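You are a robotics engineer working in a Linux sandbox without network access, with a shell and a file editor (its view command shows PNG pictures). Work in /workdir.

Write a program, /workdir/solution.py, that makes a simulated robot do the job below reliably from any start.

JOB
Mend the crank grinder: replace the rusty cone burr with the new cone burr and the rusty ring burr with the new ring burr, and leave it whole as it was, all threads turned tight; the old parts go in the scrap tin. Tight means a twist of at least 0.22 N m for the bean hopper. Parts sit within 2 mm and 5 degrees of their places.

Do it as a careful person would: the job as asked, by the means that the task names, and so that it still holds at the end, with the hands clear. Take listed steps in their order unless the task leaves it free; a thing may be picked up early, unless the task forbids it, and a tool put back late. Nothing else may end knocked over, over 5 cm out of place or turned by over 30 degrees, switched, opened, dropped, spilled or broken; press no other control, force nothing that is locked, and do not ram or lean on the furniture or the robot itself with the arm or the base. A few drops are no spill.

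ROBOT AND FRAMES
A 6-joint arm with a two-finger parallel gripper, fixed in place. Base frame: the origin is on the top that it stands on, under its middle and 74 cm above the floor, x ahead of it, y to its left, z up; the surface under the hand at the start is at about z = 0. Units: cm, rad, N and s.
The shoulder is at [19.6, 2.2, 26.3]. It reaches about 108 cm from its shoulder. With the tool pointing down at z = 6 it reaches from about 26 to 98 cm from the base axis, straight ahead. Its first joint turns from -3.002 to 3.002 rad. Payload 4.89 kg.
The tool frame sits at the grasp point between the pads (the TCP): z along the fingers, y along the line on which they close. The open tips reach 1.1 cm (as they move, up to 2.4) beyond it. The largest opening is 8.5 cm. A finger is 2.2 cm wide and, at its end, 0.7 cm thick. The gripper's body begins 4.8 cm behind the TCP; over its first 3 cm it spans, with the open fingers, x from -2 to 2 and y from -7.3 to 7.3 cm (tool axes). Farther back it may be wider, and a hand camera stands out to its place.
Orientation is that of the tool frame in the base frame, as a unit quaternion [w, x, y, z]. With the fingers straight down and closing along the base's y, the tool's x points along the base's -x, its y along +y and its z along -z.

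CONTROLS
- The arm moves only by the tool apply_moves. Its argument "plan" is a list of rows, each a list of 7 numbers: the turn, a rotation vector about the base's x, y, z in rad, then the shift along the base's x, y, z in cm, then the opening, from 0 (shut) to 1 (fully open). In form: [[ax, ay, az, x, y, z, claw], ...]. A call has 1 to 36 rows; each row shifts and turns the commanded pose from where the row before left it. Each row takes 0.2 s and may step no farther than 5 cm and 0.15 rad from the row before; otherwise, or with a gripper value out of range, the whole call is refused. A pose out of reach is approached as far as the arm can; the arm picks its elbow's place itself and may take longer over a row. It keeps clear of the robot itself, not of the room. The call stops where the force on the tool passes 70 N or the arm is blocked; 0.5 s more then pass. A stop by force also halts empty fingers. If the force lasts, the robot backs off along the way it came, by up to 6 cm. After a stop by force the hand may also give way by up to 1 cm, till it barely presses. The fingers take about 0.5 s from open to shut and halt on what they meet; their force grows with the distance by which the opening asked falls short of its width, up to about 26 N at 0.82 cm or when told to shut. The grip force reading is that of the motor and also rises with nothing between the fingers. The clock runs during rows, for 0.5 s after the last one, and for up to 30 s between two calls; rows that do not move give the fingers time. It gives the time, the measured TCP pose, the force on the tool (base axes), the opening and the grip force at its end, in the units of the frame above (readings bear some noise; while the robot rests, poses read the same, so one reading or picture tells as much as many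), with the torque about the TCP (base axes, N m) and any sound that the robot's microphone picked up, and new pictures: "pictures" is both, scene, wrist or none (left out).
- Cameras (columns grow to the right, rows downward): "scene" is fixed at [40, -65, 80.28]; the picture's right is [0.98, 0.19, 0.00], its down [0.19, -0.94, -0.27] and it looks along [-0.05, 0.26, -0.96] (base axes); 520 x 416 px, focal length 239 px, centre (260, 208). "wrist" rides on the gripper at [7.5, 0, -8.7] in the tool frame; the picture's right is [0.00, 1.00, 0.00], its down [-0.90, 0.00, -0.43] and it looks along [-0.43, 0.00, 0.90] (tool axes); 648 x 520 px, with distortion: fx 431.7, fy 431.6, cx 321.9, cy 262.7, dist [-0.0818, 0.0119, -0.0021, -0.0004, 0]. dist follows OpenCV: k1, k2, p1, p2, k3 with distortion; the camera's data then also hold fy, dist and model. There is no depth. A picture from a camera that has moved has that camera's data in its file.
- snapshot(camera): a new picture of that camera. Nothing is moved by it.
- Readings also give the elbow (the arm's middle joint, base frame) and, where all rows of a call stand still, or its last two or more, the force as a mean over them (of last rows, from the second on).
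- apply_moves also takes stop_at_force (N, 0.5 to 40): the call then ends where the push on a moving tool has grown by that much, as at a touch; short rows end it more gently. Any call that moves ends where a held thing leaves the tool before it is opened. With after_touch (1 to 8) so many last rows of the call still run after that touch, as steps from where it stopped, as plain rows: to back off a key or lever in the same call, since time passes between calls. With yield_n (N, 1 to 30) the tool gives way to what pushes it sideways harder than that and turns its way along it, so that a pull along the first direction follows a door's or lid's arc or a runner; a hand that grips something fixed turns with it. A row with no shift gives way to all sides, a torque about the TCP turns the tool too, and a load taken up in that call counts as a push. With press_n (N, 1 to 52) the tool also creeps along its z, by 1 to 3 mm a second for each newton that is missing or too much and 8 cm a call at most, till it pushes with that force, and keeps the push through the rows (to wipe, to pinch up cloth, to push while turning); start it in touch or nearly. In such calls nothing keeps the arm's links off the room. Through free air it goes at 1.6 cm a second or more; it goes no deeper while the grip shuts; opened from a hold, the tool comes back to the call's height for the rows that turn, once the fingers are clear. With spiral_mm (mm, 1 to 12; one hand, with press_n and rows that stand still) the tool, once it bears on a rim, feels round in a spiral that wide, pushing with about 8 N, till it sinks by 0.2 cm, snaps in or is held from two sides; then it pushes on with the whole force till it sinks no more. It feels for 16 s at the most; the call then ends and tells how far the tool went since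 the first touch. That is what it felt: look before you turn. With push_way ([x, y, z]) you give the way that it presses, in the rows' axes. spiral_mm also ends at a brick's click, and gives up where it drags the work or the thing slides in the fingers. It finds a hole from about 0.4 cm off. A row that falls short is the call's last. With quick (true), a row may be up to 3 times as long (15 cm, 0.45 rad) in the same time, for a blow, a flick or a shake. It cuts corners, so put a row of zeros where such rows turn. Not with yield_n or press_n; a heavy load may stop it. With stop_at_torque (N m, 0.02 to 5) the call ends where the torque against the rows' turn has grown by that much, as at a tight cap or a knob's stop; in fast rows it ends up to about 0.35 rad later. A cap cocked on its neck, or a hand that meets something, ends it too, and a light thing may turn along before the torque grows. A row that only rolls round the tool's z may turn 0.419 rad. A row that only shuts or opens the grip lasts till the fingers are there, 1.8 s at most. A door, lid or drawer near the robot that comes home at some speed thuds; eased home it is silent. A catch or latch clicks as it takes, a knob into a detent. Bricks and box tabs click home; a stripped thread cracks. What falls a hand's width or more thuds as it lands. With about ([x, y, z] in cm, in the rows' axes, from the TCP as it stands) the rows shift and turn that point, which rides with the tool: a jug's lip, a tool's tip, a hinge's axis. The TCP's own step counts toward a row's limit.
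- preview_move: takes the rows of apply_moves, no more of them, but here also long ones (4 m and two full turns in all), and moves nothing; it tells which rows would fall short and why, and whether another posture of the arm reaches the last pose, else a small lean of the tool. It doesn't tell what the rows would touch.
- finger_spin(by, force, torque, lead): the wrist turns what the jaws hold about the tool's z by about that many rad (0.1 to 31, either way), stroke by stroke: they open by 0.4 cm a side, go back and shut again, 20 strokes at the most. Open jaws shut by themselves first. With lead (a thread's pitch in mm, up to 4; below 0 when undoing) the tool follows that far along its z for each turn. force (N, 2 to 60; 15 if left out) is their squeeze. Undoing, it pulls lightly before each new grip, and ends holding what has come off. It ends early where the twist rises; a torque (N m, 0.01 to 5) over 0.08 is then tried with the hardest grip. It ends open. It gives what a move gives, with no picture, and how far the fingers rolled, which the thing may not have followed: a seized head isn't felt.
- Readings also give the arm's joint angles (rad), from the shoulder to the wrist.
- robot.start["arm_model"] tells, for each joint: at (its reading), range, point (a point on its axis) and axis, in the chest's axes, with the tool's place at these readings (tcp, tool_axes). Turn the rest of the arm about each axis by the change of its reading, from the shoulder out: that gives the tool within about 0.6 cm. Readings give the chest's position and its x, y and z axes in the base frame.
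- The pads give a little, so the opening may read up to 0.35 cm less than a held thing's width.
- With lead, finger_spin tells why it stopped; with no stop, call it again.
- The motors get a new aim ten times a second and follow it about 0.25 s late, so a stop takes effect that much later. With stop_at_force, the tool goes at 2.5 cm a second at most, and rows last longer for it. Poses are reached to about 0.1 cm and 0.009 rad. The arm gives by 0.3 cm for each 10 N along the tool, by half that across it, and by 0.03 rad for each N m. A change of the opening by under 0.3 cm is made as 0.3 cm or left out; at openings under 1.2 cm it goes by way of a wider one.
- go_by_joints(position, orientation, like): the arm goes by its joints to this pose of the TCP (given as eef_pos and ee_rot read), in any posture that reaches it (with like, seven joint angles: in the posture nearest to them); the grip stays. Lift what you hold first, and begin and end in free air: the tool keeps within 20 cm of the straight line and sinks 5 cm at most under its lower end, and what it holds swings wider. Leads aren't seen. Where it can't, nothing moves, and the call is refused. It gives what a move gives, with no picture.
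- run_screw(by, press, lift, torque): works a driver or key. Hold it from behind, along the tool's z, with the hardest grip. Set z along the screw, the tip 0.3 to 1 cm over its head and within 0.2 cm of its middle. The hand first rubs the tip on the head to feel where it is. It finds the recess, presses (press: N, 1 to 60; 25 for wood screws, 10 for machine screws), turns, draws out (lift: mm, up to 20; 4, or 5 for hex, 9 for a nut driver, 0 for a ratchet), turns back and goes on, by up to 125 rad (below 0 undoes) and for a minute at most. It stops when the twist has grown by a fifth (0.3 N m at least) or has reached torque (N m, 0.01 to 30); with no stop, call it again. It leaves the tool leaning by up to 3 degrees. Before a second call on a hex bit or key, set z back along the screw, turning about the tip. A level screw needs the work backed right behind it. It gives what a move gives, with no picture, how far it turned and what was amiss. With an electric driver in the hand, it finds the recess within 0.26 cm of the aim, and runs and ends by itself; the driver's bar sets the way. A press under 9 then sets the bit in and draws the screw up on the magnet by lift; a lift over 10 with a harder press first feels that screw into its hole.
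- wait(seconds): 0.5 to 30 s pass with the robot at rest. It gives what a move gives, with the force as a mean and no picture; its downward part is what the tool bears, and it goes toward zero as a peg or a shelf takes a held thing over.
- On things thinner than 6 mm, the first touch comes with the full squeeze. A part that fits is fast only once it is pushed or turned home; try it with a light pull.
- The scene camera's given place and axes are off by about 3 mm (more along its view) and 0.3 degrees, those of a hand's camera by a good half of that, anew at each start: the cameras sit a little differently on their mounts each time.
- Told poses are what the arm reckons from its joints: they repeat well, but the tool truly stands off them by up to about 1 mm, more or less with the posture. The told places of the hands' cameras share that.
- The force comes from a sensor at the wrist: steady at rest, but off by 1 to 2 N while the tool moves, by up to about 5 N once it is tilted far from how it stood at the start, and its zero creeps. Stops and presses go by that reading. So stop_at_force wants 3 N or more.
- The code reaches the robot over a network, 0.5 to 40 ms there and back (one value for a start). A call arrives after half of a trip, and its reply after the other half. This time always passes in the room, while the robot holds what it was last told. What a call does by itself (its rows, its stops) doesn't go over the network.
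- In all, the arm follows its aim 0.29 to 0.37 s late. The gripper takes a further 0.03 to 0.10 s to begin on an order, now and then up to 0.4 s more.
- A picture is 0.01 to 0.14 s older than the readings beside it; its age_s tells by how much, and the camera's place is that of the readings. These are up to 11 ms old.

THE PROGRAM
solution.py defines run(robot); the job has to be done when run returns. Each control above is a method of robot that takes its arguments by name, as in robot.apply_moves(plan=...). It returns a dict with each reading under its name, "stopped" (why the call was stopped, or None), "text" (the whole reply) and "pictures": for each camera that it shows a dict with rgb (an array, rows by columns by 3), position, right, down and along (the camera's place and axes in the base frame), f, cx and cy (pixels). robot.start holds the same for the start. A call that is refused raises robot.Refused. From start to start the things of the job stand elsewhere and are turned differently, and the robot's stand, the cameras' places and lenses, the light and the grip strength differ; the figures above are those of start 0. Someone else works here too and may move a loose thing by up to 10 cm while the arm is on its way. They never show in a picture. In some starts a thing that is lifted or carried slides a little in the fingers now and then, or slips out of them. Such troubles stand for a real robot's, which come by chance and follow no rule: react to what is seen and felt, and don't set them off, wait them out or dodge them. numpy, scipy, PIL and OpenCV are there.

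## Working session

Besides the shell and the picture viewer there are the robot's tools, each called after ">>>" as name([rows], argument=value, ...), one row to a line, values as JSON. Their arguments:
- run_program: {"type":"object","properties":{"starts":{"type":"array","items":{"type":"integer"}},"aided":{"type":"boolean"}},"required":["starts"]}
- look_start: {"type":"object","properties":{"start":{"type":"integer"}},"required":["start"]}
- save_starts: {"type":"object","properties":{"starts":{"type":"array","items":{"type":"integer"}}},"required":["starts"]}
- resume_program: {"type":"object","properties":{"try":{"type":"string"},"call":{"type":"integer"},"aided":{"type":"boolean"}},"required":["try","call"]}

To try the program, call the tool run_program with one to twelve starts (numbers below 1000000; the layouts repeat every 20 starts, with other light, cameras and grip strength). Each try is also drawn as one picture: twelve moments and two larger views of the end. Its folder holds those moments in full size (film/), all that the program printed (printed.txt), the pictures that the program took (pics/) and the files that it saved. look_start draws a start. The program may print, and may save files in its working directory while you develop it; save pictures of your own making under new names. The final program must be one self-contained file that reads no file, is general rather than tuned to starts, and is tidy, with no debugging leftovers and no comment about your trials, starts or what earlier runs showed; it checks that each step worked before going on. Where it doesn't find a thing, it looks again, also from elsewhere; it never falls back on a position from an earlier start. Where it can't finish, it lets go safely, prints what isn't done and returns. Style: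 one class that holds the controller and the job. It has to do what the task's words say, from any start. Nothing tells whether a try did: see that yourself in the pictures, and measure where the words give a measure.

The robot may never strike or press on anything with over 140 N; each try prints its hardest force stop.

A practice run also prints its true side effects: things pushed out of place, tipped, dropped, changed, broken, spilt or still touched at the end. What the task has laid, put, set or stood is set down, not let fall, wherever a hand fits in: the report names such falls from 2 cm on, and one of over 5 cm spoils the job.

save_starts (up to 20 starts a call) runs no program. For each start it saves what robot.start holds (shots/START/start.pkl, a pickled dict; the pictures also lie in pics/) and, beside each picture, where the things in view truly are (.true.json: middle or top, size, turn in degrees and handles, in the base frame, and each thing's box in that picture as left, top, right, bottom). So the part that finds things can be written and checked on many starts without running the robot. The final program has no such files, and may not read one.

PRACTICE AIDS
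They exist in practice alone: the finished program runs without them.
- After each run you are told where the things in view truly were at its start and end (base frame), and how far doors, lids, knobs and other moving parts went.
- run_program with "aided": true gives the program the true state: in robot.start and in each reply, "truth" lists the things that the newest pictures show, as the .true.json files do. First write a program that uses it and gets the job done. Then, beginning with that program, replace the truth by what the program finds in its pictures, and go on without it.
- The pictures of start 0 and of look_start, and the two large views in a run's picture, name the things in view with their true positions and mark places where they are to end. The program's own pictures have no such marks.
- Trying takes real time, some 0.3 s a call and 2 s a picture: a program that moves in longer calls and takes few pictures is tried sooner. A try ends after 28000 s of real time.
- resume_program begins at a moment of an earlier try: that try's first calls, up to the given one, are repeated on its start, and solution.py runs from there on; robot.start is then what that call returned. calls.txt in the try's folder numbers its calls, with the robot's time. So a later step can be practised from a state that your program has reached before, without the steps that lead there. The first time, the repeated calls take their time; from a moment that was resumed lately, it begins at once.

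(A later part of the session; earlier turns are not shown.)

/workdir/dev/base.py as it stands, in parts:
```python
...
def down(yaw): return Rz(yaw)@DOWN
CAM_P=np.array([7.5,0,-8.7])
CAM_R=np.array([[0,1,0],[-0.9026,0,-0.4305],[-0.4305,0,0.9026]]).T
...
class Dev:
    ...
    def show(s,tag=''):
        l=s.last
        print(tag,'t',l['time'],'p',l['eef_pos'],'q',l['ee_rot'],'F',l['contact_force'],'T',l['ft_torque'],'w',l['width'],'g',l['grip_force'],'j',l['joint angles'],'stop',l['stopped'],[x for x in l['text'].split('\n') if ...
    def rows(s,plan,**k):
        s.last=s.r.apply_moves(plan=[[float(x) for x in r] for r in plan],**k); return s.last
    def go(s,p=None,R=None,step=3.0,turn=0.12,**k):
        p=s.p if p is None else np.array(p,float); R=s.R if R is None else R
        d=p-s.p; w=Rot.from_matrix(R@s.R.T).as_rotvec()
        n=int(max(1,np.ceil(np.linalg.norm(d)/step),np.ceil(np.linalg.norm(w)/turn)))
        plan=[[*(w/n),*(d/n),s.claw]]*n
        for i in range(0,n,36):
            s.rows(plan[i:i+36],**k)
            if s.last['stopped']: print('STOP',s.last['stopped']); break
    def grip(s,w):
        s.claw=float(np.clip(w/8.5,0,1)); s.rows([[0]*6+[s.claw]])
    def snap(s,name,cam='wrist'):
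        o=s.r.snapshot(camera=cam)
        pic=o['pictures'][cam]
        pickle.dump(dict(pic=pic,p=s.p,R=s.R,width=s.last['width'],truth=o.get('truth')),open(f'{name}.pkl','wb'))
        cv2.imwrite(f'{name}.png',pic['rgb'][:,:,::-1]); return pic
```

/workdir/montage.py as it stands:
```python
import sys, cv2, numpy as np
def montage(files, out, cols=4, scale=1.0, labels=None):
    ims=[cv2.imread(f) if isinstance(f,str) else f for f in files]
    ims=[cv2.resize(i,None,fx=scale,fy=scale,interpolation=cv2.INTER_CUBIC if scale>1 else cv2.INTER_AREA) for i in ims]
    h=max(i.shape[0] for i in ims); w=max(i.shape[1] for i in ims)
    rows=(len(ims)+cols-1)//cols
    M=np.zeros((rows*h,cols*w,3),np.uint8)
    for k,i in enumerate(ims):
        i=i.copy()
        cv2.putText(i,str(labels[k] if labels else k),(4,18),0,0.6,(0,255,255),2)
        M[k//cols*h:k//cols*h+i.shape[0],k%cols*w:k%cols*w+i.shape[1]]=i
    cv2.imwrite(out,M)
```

View /workdir/view/a.png

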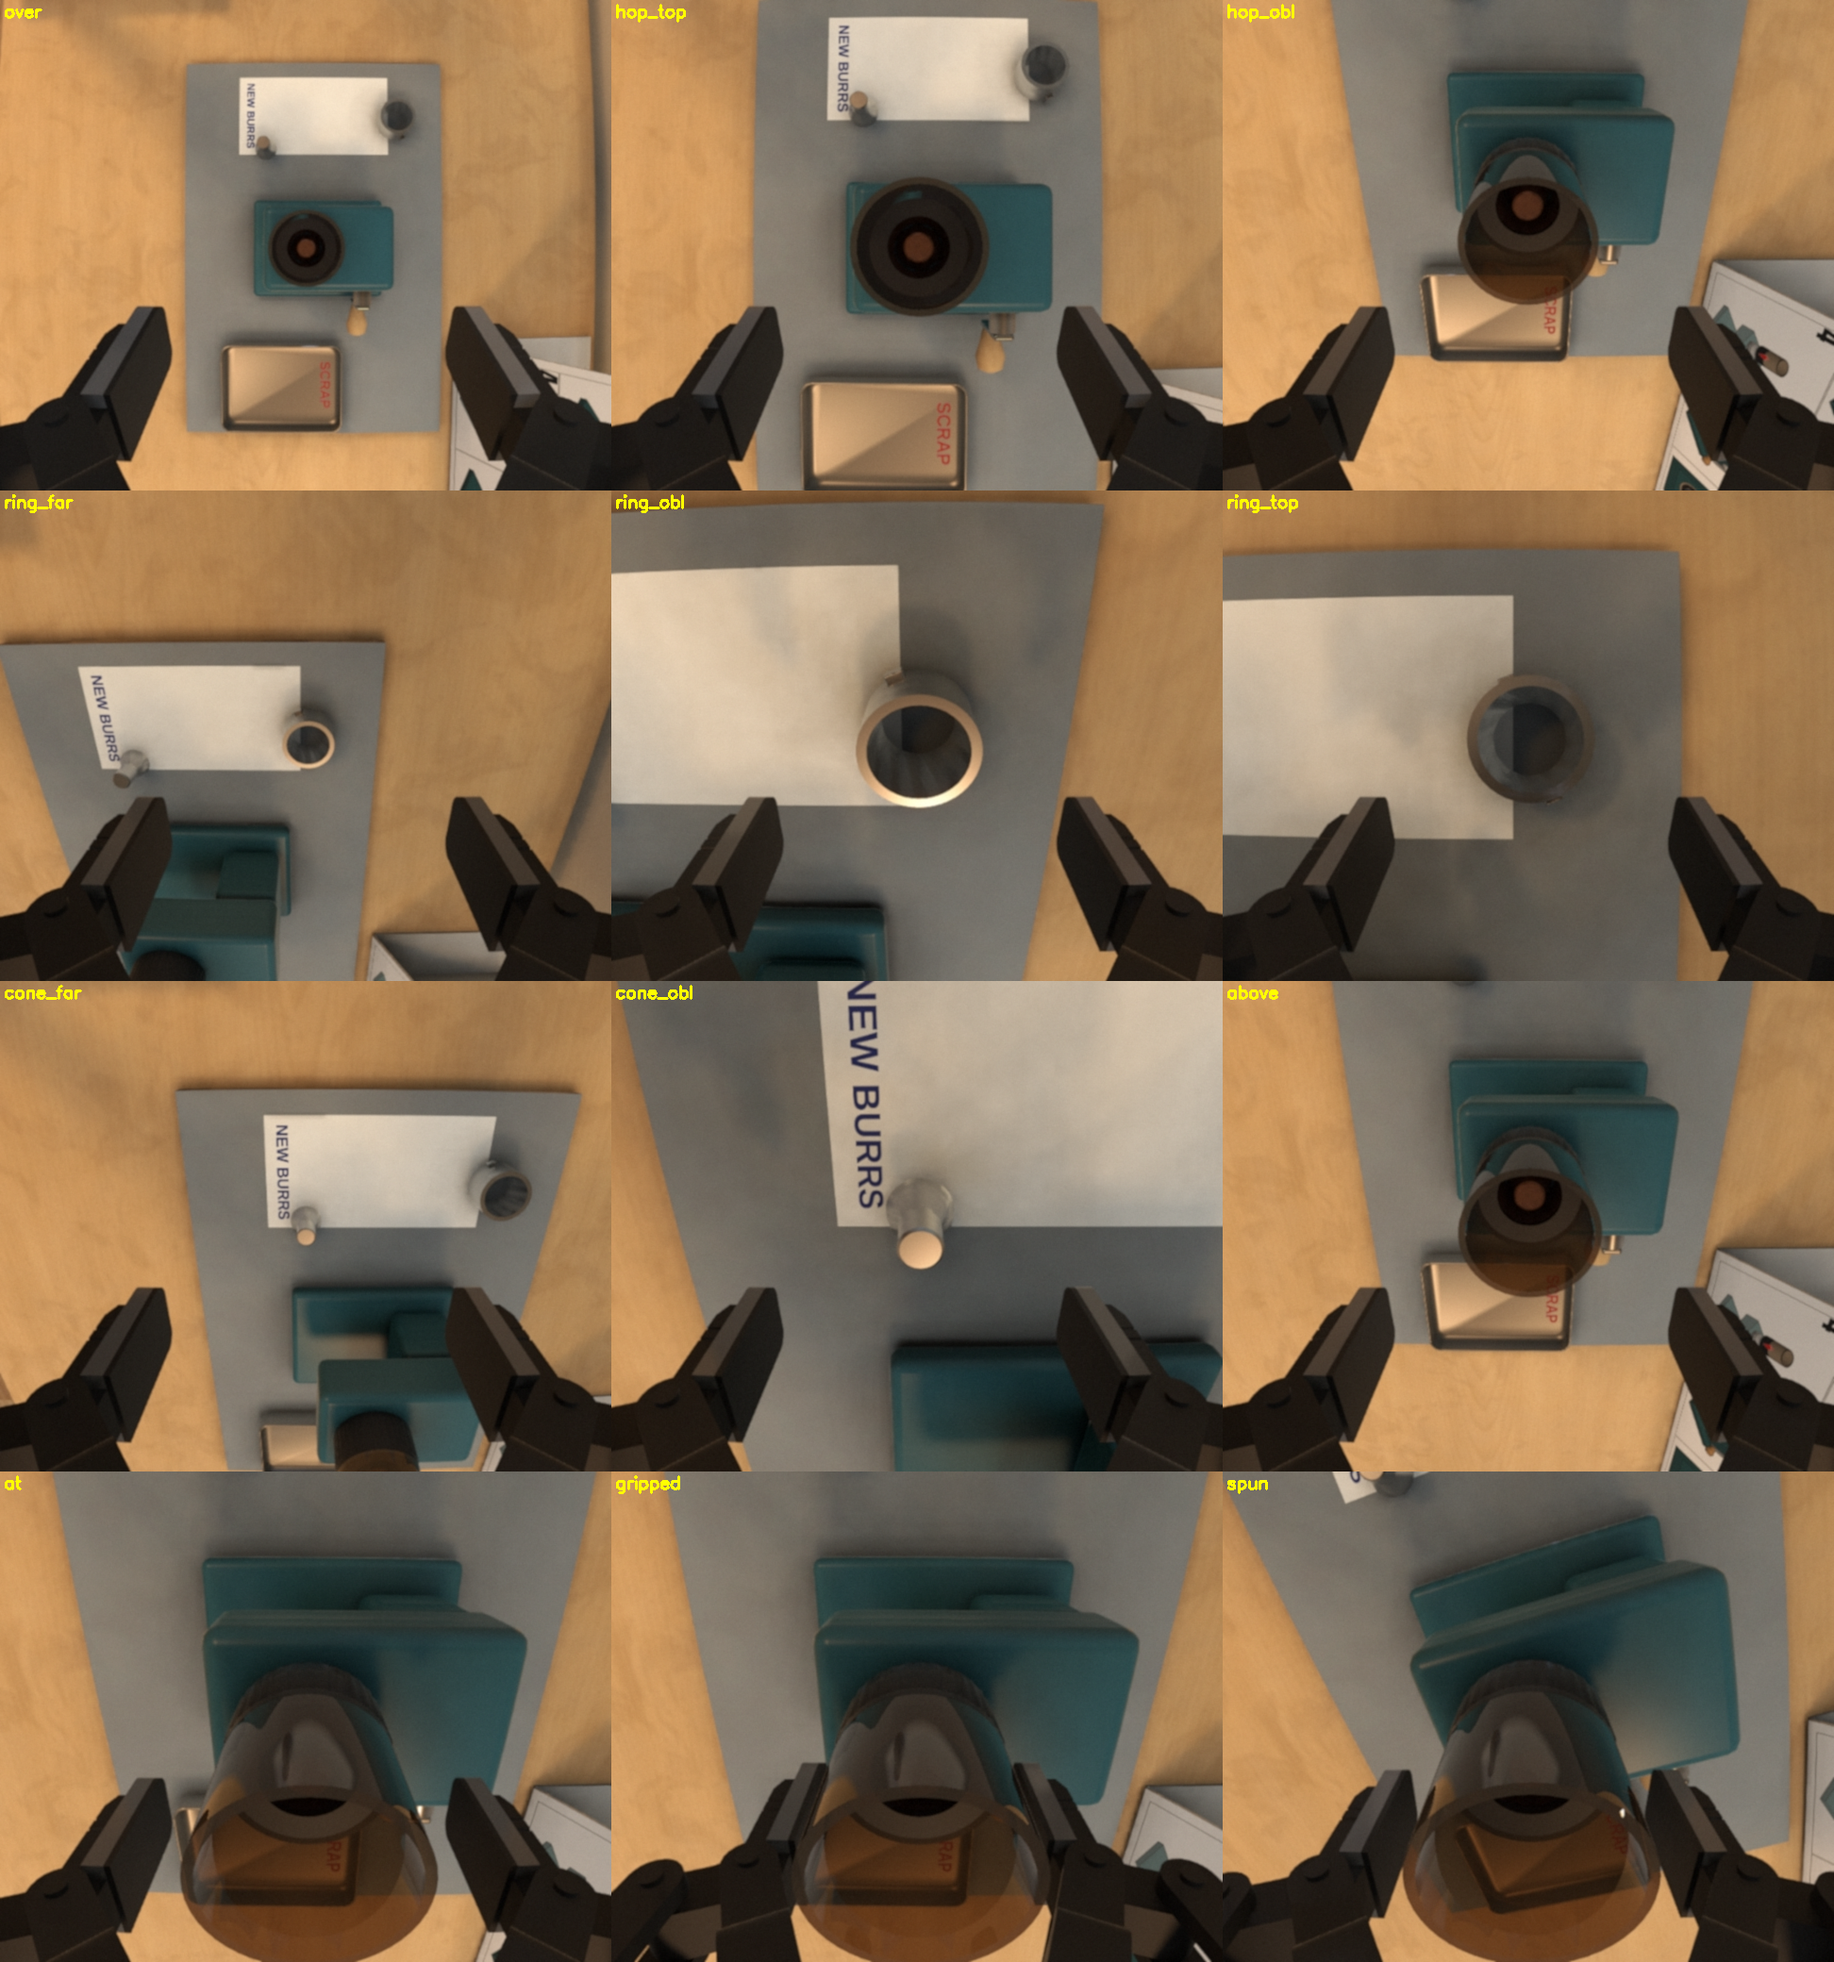

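```bash
cd /workdir; cat >> dev/base.py <<'E'
    def truth(s,*names):
        o=s.r.snapshot(camera='wrist'); o2=s.r.snapshot(camera='scene')
        T={}
        for t in (o.get('truth') or [])+(o2.get('truth') or []):
            if 'centre' in t: T[t['name']]=t
        for n in names:
            for k,t in T.items():
                if n in k: print('   TRUE',k,t['centre'],t.get('yaw'),t.get('tilt'),t.get('foot_top_z'))
        return T
    def look(s,t,yaw,dist,name,tilt=0):
        R=down(yaw)@Rot.from_rotvec([0,tilt,0]).as_matrix()
        p=np.array(t)-R@(CAM_P+CAM_R[:,2]*dist)
        s.go(p,R); s.snap(name)
E
sed -i "s/'j',l\['joint angles'\],//; s/'chest position','chest axes')/'chest position','chest axes',\"joints allow a turn about the tool's z of\")/" dev/base.py
cat > dev/e3.py <<'E'
def run(robot):
    d=Dev(robot)
    for i in range(6):
        d.last=robot.finger_spin(by=-6.28,force=30,lead=-3); d.show('spin'); d.truth('hopper')
        if d.last['width']<6.2: break
    d.claw=0
    d.go(d.p+[0,0,1],step=0.3,stop_at_force=6); d.show(); d.truth('hopper')
    d.go(d.p+[0,0,6],step=1,stop_at_force=6); d.show(); d.truth('hopper'); d.snap('lifted'); d.snap('lifted_s','scene')
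    d.go([12,-52,27],down(-1.57)); d.show();d.snap('s2','scene')
    d.go([12,-52,8]); d.go([12,-52,4],step=0.3,stop_at_force=4); d.show(); d.truth('hopper')
    d.grip(8.5); d.go([12,-52,28]); d.truth('hopper')
    d.look([29.5,-56,16],-1.57,16,'in_obl'); d.look([29.5,-56,16],-1.57,15,'in_top',0.445);  d.look([29.5,-56,16],0,15,'in_obl2',-0.3)
    d.go([29.5,-56,25],down(-1.57))
E
cat dev/base.py dev/e3.py > solution.py; tail -3 runs/004_start2/calls.txt
```

```text
23 24.9 s snapshot
24 70.5 s finger_spin
25 70.5 s snapshot
```

>>> resume_program(try="004_start2", call=24, aided=true)

```text
start 2: the program ran to its end; ended at 178 s after 34 calls; force stops 0; side effects: none; picture: runs/005_start2/film.png
truly, at the start (base frame, cm): new cone burr middle [24.4, -43.3, 2.8], turned 45.0 degrees; new ring burr middle [40.7, -39.9, 2.6], turned 111.0 degrees; bean hopper middle [29.5, -56.0, 17.8], turned -90.0 degrees; rusty cone burr middle [29.5, -56.0, 15.3], turned -90.0 degrees; rusty ring burr middle [29.5, -56.0, 15.1], turned -90.0 degrees; scrap tin top [26.5, -73.5, 1.5], turned -90.0 degrees; crank grinder middle [31.0, -56.0, 8.3], turned -90.0 degrees; grinder crank middle [35.3, -63.1, 8.1], turned to 0.0 degrees (shut 0.0, open 360.0)
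truly, at the end (base frame, cm): new cone burr middle [24.4, -43.3, 2.8], turned 45.0 degrees; new ring burr middle [40.7, -39.9, 2.6], turned 111.0 degrees; bean hopper middle [11.2, -51.9, 4.6], turned -90.0 degrees; rusty cone burr middle [29.5, -56.0, 15.3], turned -90.0 degrees; rusty ring burr middle [29.5, -56.0, 15.1], turned -90.0 degrees; scrap tin top [26.5, -73.5, 1.5], turned -90.0 degrees; crank grinder middle [31.0, -56.0, 8.3], turned -90.0 degrees; grinder crank middle [35.2, -63.1, 8.1], turned to 0.0 degrees (shut 0.0, open 360.0); grinder repair board middle [30.5, -56.0, 0.6], turned -90.0 degrees; scrap tin middle [26.5, -73.5, 2.2], turned -90.0 degrees
truly, parts that move: grinder crank turns from 0 (shut) to 360 (open) degrees: 0 at the start, 0 to 0 on the way, 0 at the end
spin t 97.0 p [29.48, -55.97, 20.26] q [0.0, -0.599, 0.801, -0.006] F [-0.4, 0.2, 0.7] T [-0.01, -0.05, 0.0] w 7.32 g 0.0 stop None ['mean force: [-0.41, 0.24, 0.46]', 'fingers rolled: -6.283', 'strokes: 3']
   TRUE bean hopper [29.5, -56.0, 18.3] -106.0 0 [14.3, 22.3]
spin t 132.0 p [29.5, -55.97, 20.66] q [-0.002, -0.595, 0.804, 0.004] F [-1.1, 0.3, 0.2] T [-0.02, -0.18, 0.01] w 7.32 g 0.1 stop None ['mean force: [-0.9, 0.23, 0.03]', 'fingers rolled: -6.283', 'strokes: 3']
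   TRUE bean hopper [29.5, -56.0, 18.6] -107.0 0 [14.6, 22.6]
spin t 150.0 p [29.48, -55.97, 21.38] q [-0.002, -0.594, 0.804, 0.001] F [-0.2, -0.2, -0.1] T [0.03, -0.03, -0.01] w 5.92 g 28.1 stop it has come off its thread and is still held ['fingers rolled: -3.142', 'strokes: 2', 'stopped: it has come off its thread and is still held']
   TRUE bean hopper [29.5, -56.0, 19.3] 73.0 1 [15.3, 23.3]
 t 151.5 p [29.48, -55.97, 22.39] q [-0.002, -0.594, 0.804, 0.001] F [-0.2, -0.2, -0.8] T [0.04, -0.04, -0.01] w 5.92 g 27.6 stop None []
   TRUE bean hopper [29.5, -56.0, 20.3] 73.0 1 [16.3, 24.3]
 t 154.6 p [29.45, -55.95, 28.36] q [-0.002, -0.594, 0.804, 0.001] F [-0.6, -0.2, -1.0] T [0.06, -0.1, 0.0] w 5.92 g 27.6 stop None []
   TRUE bean hopper [29.4, -56.0, 26.3] 73.0 1 [22.2, 30.3]
 t 160.2 p [12.0, -52.14, 26.96] q [0.0, 0.707, 0.707, 0.0] F [-0.2, 0.5, -0.2] T [-0.05, -0.03, 0.0] w 5.92 g 27.5 stop None []
STOP stopped in row 5: the force on the tool changed by as much as was asked; the commanded pose now lies on the row's line, as far along as the tool got
 t 163.8 p [11.99, -51.97, 7.15] q [0.001, 0.707, 0.707, 0.0] F [0.1, 0.8, 1.2] T [-0.1, -0.02, 0.02] w 5.92 g 27.6 stop stopped in row 5: the force on the tool changed by as much as was asked; the commanded pose now lies on the row's line, as far along as the tool got ["stopped in row 5: the force on the tool changed by as much as was asked; the commanded pose now lies on the row's line, as far along as the tool got"]
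   TRUE bean hopper [12.0, -51.9, 5.1] -90.0 1 [1.1, 9.1]
   TRUE bean hopper [11.2, -51.9, 4.6] -90.0 13 [0.0, 9.1]
```

```bash
cd /workdir; python3 -c "
from montage import *
d='runs/005_start2/'
n='lifted lifted_s s2 in_obl in_top in_obl2'.split()
montage([d+f'{k}.png' for k in n],'view/a.png',3,1.0,n)"
```

```text
(no output)
```

View /workdir/view/a.png

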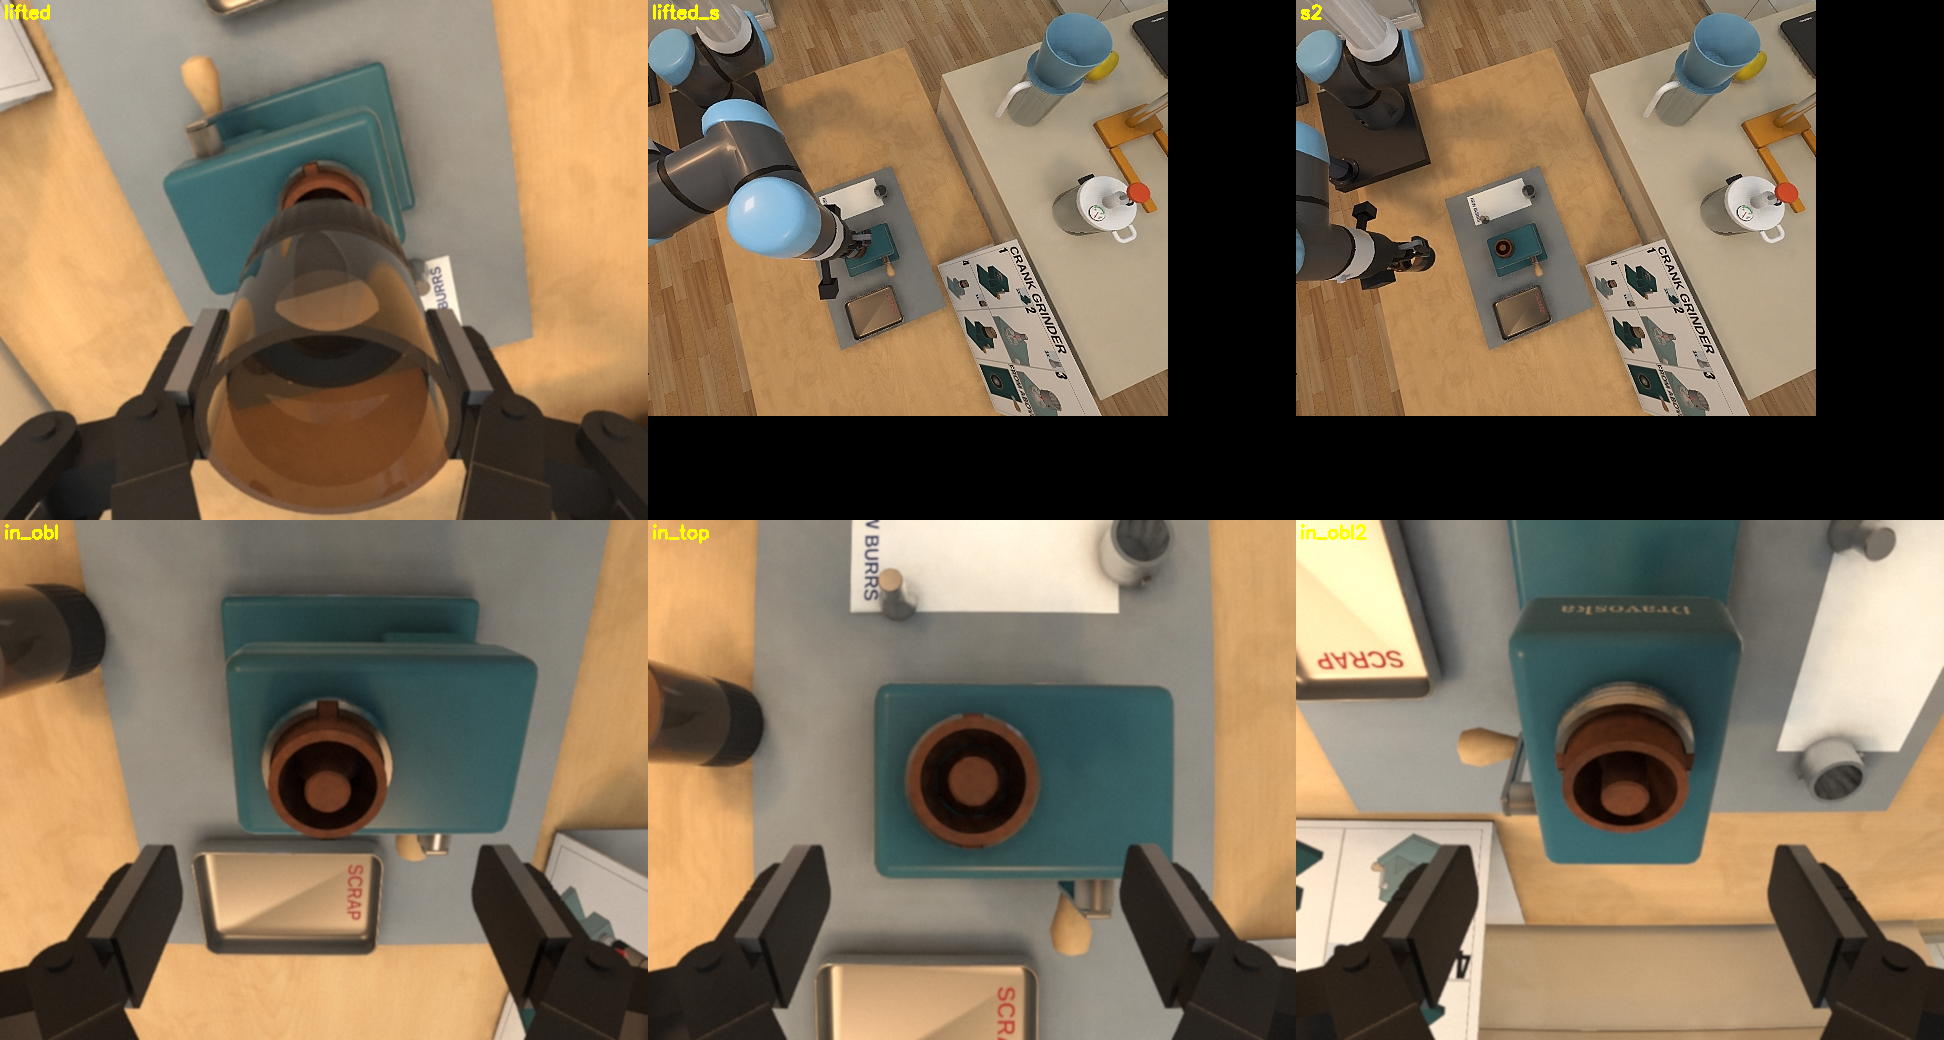

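View /workdir/runs/005_start2/film.png

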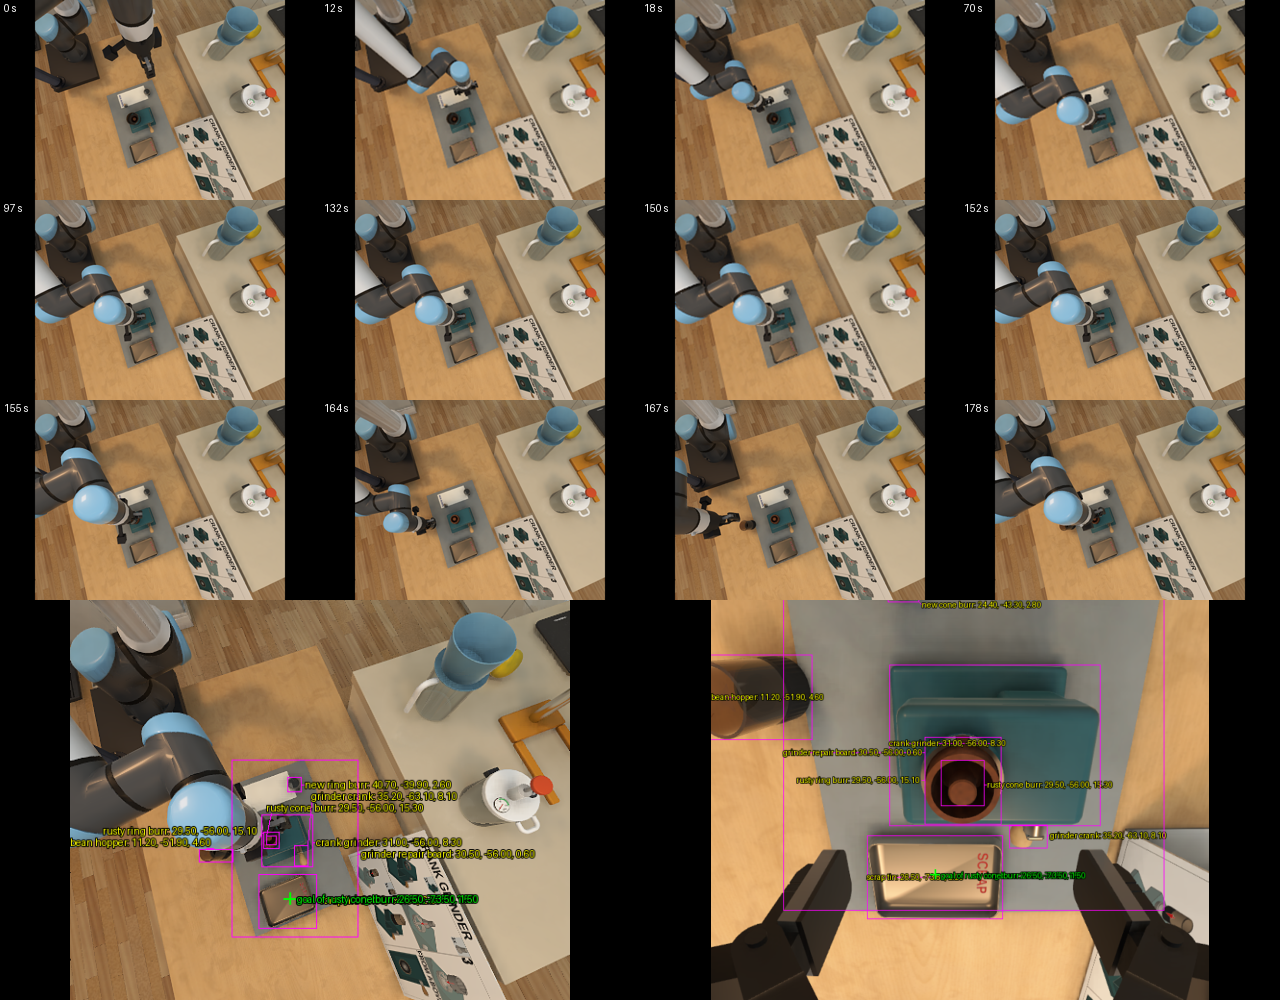

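```bash
cd /workdir; cat > dev/e4.py <<'E'
def run(robot):
    d=Dev(robot)
    A=np.array([29.5,-56,0])
    d.grip(6); d.go(A+[0,0,17.3],down(-1.57),step=1,stop_at_force=6); d.show(); d.snap('a')
    d.grip(0); d.show(); d.snap('b')
    for i in range(5):
        d.go(d.p+[0,0,0.4],step=0.2); d.last=robot.wait(seconds=0.5); d.show(); d.truth('rusty ring')
    d.go(d.p+[0,0,5]); d.snap('c'); d.truth('rusty')
    d.go([29.5,-73.5,24]); d.go([29.5,-73.5,6.5]); d.go([29.5,-73.5,4],step=0.3,stop_at_force=4); d.show(); d.grip(6); d.snap('d');d.go([29.5,-73.5,24]); d.truth('rusty')
    d.look([29.5,-56,16],-1.57,15,'e'); 
    d.go(A+[0,0,22],down(-1.57)); d.grip(3); d.go(A+[0,0,18],step=1,stop_at_force=6); d.show(); d.grip(0); d.show(); d.snap('f')
    for i in range(5):
        d.go(d.p+[0,0,0.4],step=0.2); d.last=robot.wait(seconds=0.5); d.show(); d.truth('rusty cone')
    d.go(d.p+[0,0,5]); d.snap('g'); d.truth('rusty')
    d.go([23.5,-73.5,24]); d.go([23.5,-73.5,7]); d.go([23.5,-73.5,4],step=0.3,stop_at_force=4); d.show(); d.grip(4); d.snap('h'); d.go([23.5,-73.5,24]); d.truth('rusty'); d.grip(8.5)
    d.look([29.5,-56,14.5],-1.57,14,'in_obl'); d.look([29.5,-56,14.5],-1.57,14,'in_top',0.445);  d.look([29.5,-56,14.5],0,14,'in_obl2',-0.5)
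    d.go([29.5,-56,25],down(-1.57))
E
cat dev/base.py dev/e4.py > solution.py; tail -3 runs/005_start2/calls.txt
```

```text
56 174.4 s apply_moves
57 174.4 s snapshot
58 178.0 s apply_moves
```

>>> resume_program(try="005_start2", call=58, aided=true)

```text
start 2: the program ran to its end; ended at 245 s after 84 calls; force stops 0; side effects: none; picture: runs/006_start2/film.png
truly, at the start (base frame, cm): new cone burr middle [24.4, -43.3, 2.8], turned 45.0 degrees; new ring burr middle [40.7, -39.9, 2.6], turned 111.0 degrees; bean hopper middle [29.5, -56.0, 17.8], turned -90.0 degrees; rusty cone burr middle [29.5, -56.0, 15.3], turned -90.0 degrees; rusty ring burr middle [29.5, -56.0, 15.1], turned -90.0 degrees; scrap tin top [26.5, -73.5, 1.5], turned -90.0 degrees; crank grinder middle [31.0, -56.0, 8.3], turned -90.0 degrees; grinder crank middle [35.3, -63.1, 8.1], turned to 0.0 degrees (shut 0.0, open 360.0)
truly, at the end (base frame, cm): new cone burr middle [24.4, -43.3, 2.8], turned 45.0 degrees; new ring burr middle [40.7, -39.9, 2.6], turned 111.0 degrees; bean hopper middle [11.2, -51.9, 4.6], turned -90.0 degrees; rusty cone burr middle [23.5, -73.4, 3.2], turned -90.0 degrees; rusty ring burr middle [29.5, -73.5, 3.0], turned -90.0 degrees; scrap tin top [26.5, -73.5, 1.5], turned -90.0 degrees; crank grinder middle [31.0, -56.0, 8.3], turned -90.0 degrees; grinder crank middle [35.2, -63.1, 8.1], turned to 0.0 degrees (shut 0.0, open 360.0); grinder repair board middle [30.5, -56.0, 0.6], turned -90.0 degrees; scrap tin middle [26.5, -73.5, 2.2], turned -90.0 degrees
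truly, parts that move: grinder crank turns from 0 (shut) to 360 (open) degrees: 0 at the start, 0 to 0 on the way, 0 at the end
 pose now lies on the row's line, as far along as the tool got"]
   TRUE rusty ring burr [29.5, -73.5, 3.0] -90.0 0 [1.5, 4.5]
   TRUE rusty cone burr [29.5, -56.0, 15.3] -90.0 0 [13.6, 17.0]
 t 211.5 p [29.56, -56.08, 17.98] q [-0.002, 0.706, 0.708, -0.001] F [-1.1, -0.3, 0.7] T [0.06, -0.14, 0.02] w 3.04 g 0.0 stop None []
 t 212.6 p [29.54, -56.08, 17.98] q [-0.002, 0.706, 0.708, -0.002] F [-1.9, 0.2, 0.5] T [-0.01, -0.06, 0.02] w 1.6 g 27.5 stop None ['mean force: [-1.48, 0.2, 0.83]']
 t 214.7 p [29.52, -56.05, 18.38] q [-0.002, 0.706, 0.708, -0.002] F [-0.3, -0.1, -1.0] T [0.03, -0.04, 0.0] w 1.6 g 27.2 stop None ['mean force: [-0.27, -0.01, -0.94]']
   TRUE rusty cone burr [29.5, -55.9, 15.7] -90.0 0 [14.0, 17.4]
 t 216.8 p [29.52, -56.05, 18.72] q [-0.002, 0.706, 0.708, -0.002] F [-0.4, 0.5, -0.4] T [-0.08, -0.08, 0.02] w 1.6 g 28.1 stop None ['mean force: [-0.55, 0.33, -0.69]']
   TRUE rusty cone burr [29.5, -55.9, 16.1] -90.0 0 [14.4, 17.8]
 t 218.9 p [29.49, -56.06, 19.17] q [-0.002, 0.706, 0.708, -0.001] F [-0.4, -0.3, -0.4] T [0.04, -0.07, 0.01] w 1.6 g 27.6 stop None ['mean force: [-0.22, -0.3, -0.52]']
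   TRUE rusty cone burr [29.5, -55.9, 16.5] -90.0 0 [14.8, 18.2]
 t 221.0 p [29.52, -56.05, 19.58] q [-0.002, 0.706, 0.708, -0.001] F [-0.2, 0.2, -0.5] T [-0.02, -0.04, 0.0] w 1.6 g 28.4 stop None ['mean force: [-0.29, 0.32, -0.34]']
   TRUE rusty cone burr [29.5, -55.9, 16.9] -90.0 0 [15.2, 18.6]
 t 223.1 p [29.49, -56.07, 19.99] q [-0.002, 0.706, 0.708, -0.001] F [-0.7, -0.2, -0.1] T [0.03, -0.1, 0.01] w 1.6 g 27.9 stop None ['mean force: [-0.61, 0.16, -0.31]']
   TRUE rusty cone burr [29.5, -55.9, 17.3] -90.0 0 [15.6, 19.1]
   TRUE rusty cone burr [29.5, -55.9, 22.3] -90.0 0 [20.6, 24.0]
   TRUE rusty ring burr [29.5, -73.5, 3.0] -90.0 0 [1.5, 4.5]
STOP stopped in row 7: the force on the tool changed by as much as was asked; the commanded pose now lies on the row's line, as far along as the tool got
 t 230.1 p [23.53, -73.54, 5.85] q [-0.002, 0.706, 0.708, -0.002] F [-1.0, 0.3, 2.1] T [-0.07, -0.14, 0.01] w 1.6 g 27.6 stop stopped in row 7: the force on the tool changed by as much as was asked; the commanded pose now lies on the row's line, as far along as the tool got ["stopped in row 7: the force on the tool changed by as much as was asked; the commanded pose now lies on the row's line, as far along as the tool got"]
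   TRUE rusty cone burr [23.5, -73.4, 3.2] -90.0 0 [1.5, 4.9]
   TRUE rusty ring burr [29.5, -73.5, 3.0] -90.0 0 [1.5, 4.5]
```

```bash
cd /workdir; cut -c1-230 runs/006_start2/printed.txt | head -12; python3 -c "
from montage import *
d='runs/006_start2/'
n='a b c d e f g h in_obl in_top in_obl2'.split()
montage([d+f'{k}.png' for k in n],'view/a.png',3,0.95,n)"
```

```text
 t 182.9 p [29.53, -55.99, 17.27] q [0.001, 0.708, 0.706, 0.001] F [-0.5, -0.5, 0.8] T [0.08, -0.08, 0.02] w 6.01 g 0.1 stop None []
 t 184.7 p [29.52, -56.01, 17.3] q [0.001, 0.706, 0.708, 0.001] F [-0.8, -0.2, 0.7] T [-0.01, -0.15, 0.01] w 4.33 g 27.7 stop None ['mean force: [-1.04, -0.08, 1.04]']
 t 186.8 p [29.51, -55.96, 17.7] q [0.001, 0.706, 0.708, 0.001] F [-0.6, 0.7, -0.8] T [-0.07, -0.11, 0.0] w 4.33 g 27.3 stop None ['mean force: [-0.61, 0.33, -0.76]']
   TRUE rusty ring burr [29.5, -55.9, 15.5] -90.0 0 [14.0, 16.9]
 t 188.9 p [29.52, -56.01, 18.1] q [0.001, 0.706, 0.708, 0.001] F [-0.8, 0.8, -1.3] T [-0.09, 0.0, 0.01] w 4.33 g 27.3 stop None ['mean force: [-1.32, 0.7, -1.51]']
   TRUE rusty ring burr [29.5, -56.0, 15.9] -90.0 0 [14.4, 17.3]
 t 191.0 p [29.51, -56.01, 18.5] q [0.001, 0.706, 0.708, 0.001] F [-0.3, 0.8, -0.6] T [-0.1, -0.03, -0.01] w 4.33 g 27.2 stop None ['mean force: [-0.45, 0.63, -0.55]']
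   TRUE rusty ring burr [29.5, -56.0, 16.3] -90.0 0 [14.8, 17.7]
 t 193.2 p [29.52, -55.99, 18.91] q [0.001, 0.706, 0.708, 0.001] F [-0.1, 0.1, -0.5] T [0.01, -0.02, -0.01] w 4.33 g 27.1 stop None ['mean force: [-0.24, 0.24, -0.66]']
   TRUE rusty ring burr [29.5, -56.0, 16.7] -90.0 0 [15.2, 18.1]
 t 195.2 p [29.51, -56.0, 19.3] q [0.001, 0.706, 0.708, 0.001] F [-0.8, 0.8, -1.2] T [-0.08, -0.12, -0.01] w 4.33 g 27.1 stop None ['mean force: [-0.94, 0.58, -1.16]']
   TRUE rusty ring burr [29.5, -56.0, 17.1] -90.0 0 [15.6, 18.5]
```

View /workdir/view/a.png

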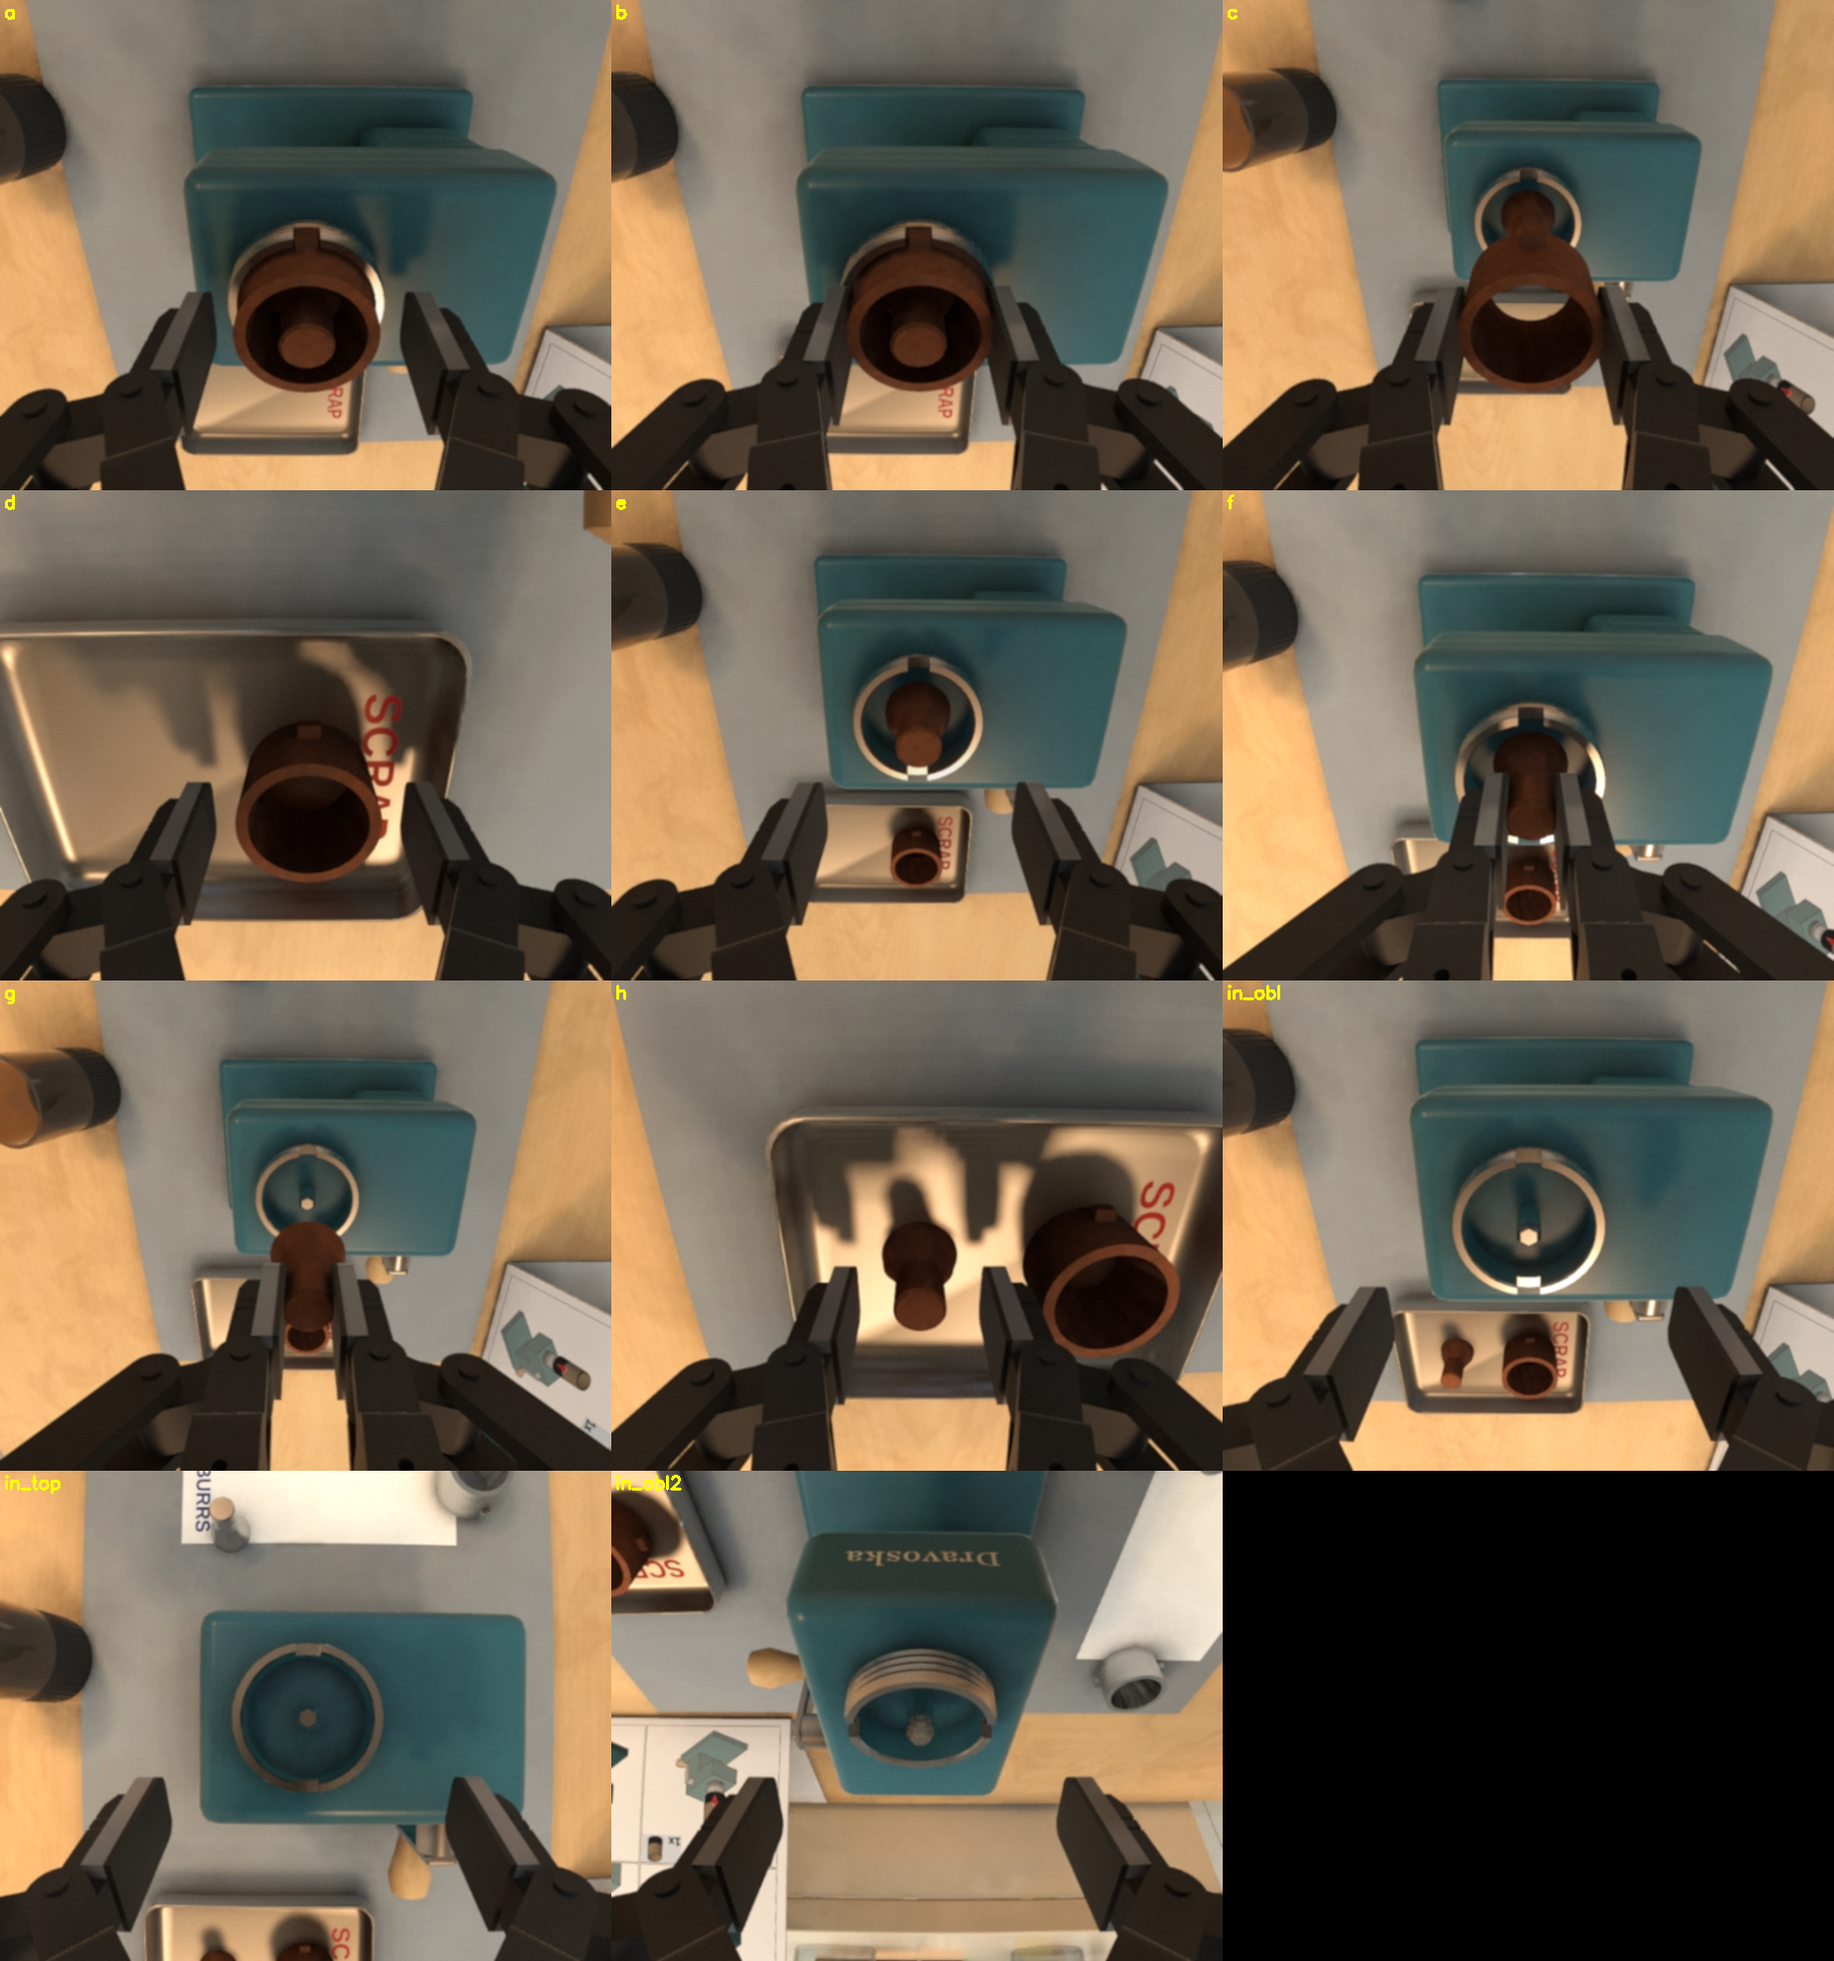

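```bash
cd /workdir; sed -i "s/'stop',l\['stopped'\],//; s/\[x for x in l\['text'\]/[x[:110] for x in l['text']/; s/print('STOP',s.last\['stopped'\]); break/break/" dev/base.py; cat > dev/e5.py <<'E'
def run(robot):
    d=Dev(robot)
    A=np.array([29.5,-56,0])
    d.go([24.4,-43.3,25]); d.grip(4); d.go([24.4,-43.3,8]); d.snap('a'); d.go([24.4,-43.3,5.5],step=1,stop_at_force=5); d.show(); d.grip(0); d.show(); d.snap('b')
    d.go([24.4,-43.3,24]); d.snap('c'); d.go(A+[0,0,21],down(-1.57-0.2)); d.truth('new cone'); d.snap('d')
    d.go(A+[0,0,17],step=0.2,stop_at_force=4); d.show(); d.truth('new cone')
    for i in range(12):
        d.rows([[0,0,-0.05,0,0,0,0]]*2,press_n=5); d.show(); d.truth('new cone')
    d.snap('e'); d.grip(4); d.go(A+[0,0,24],down(-1.57)); d.truth('new cone'); d.snap('f')
E
cat dev/base.py dev/e5.py > solution.py; tail -1 runs/006_start2/calls.txt
```

```text
142 245.2 s apply_moves
```

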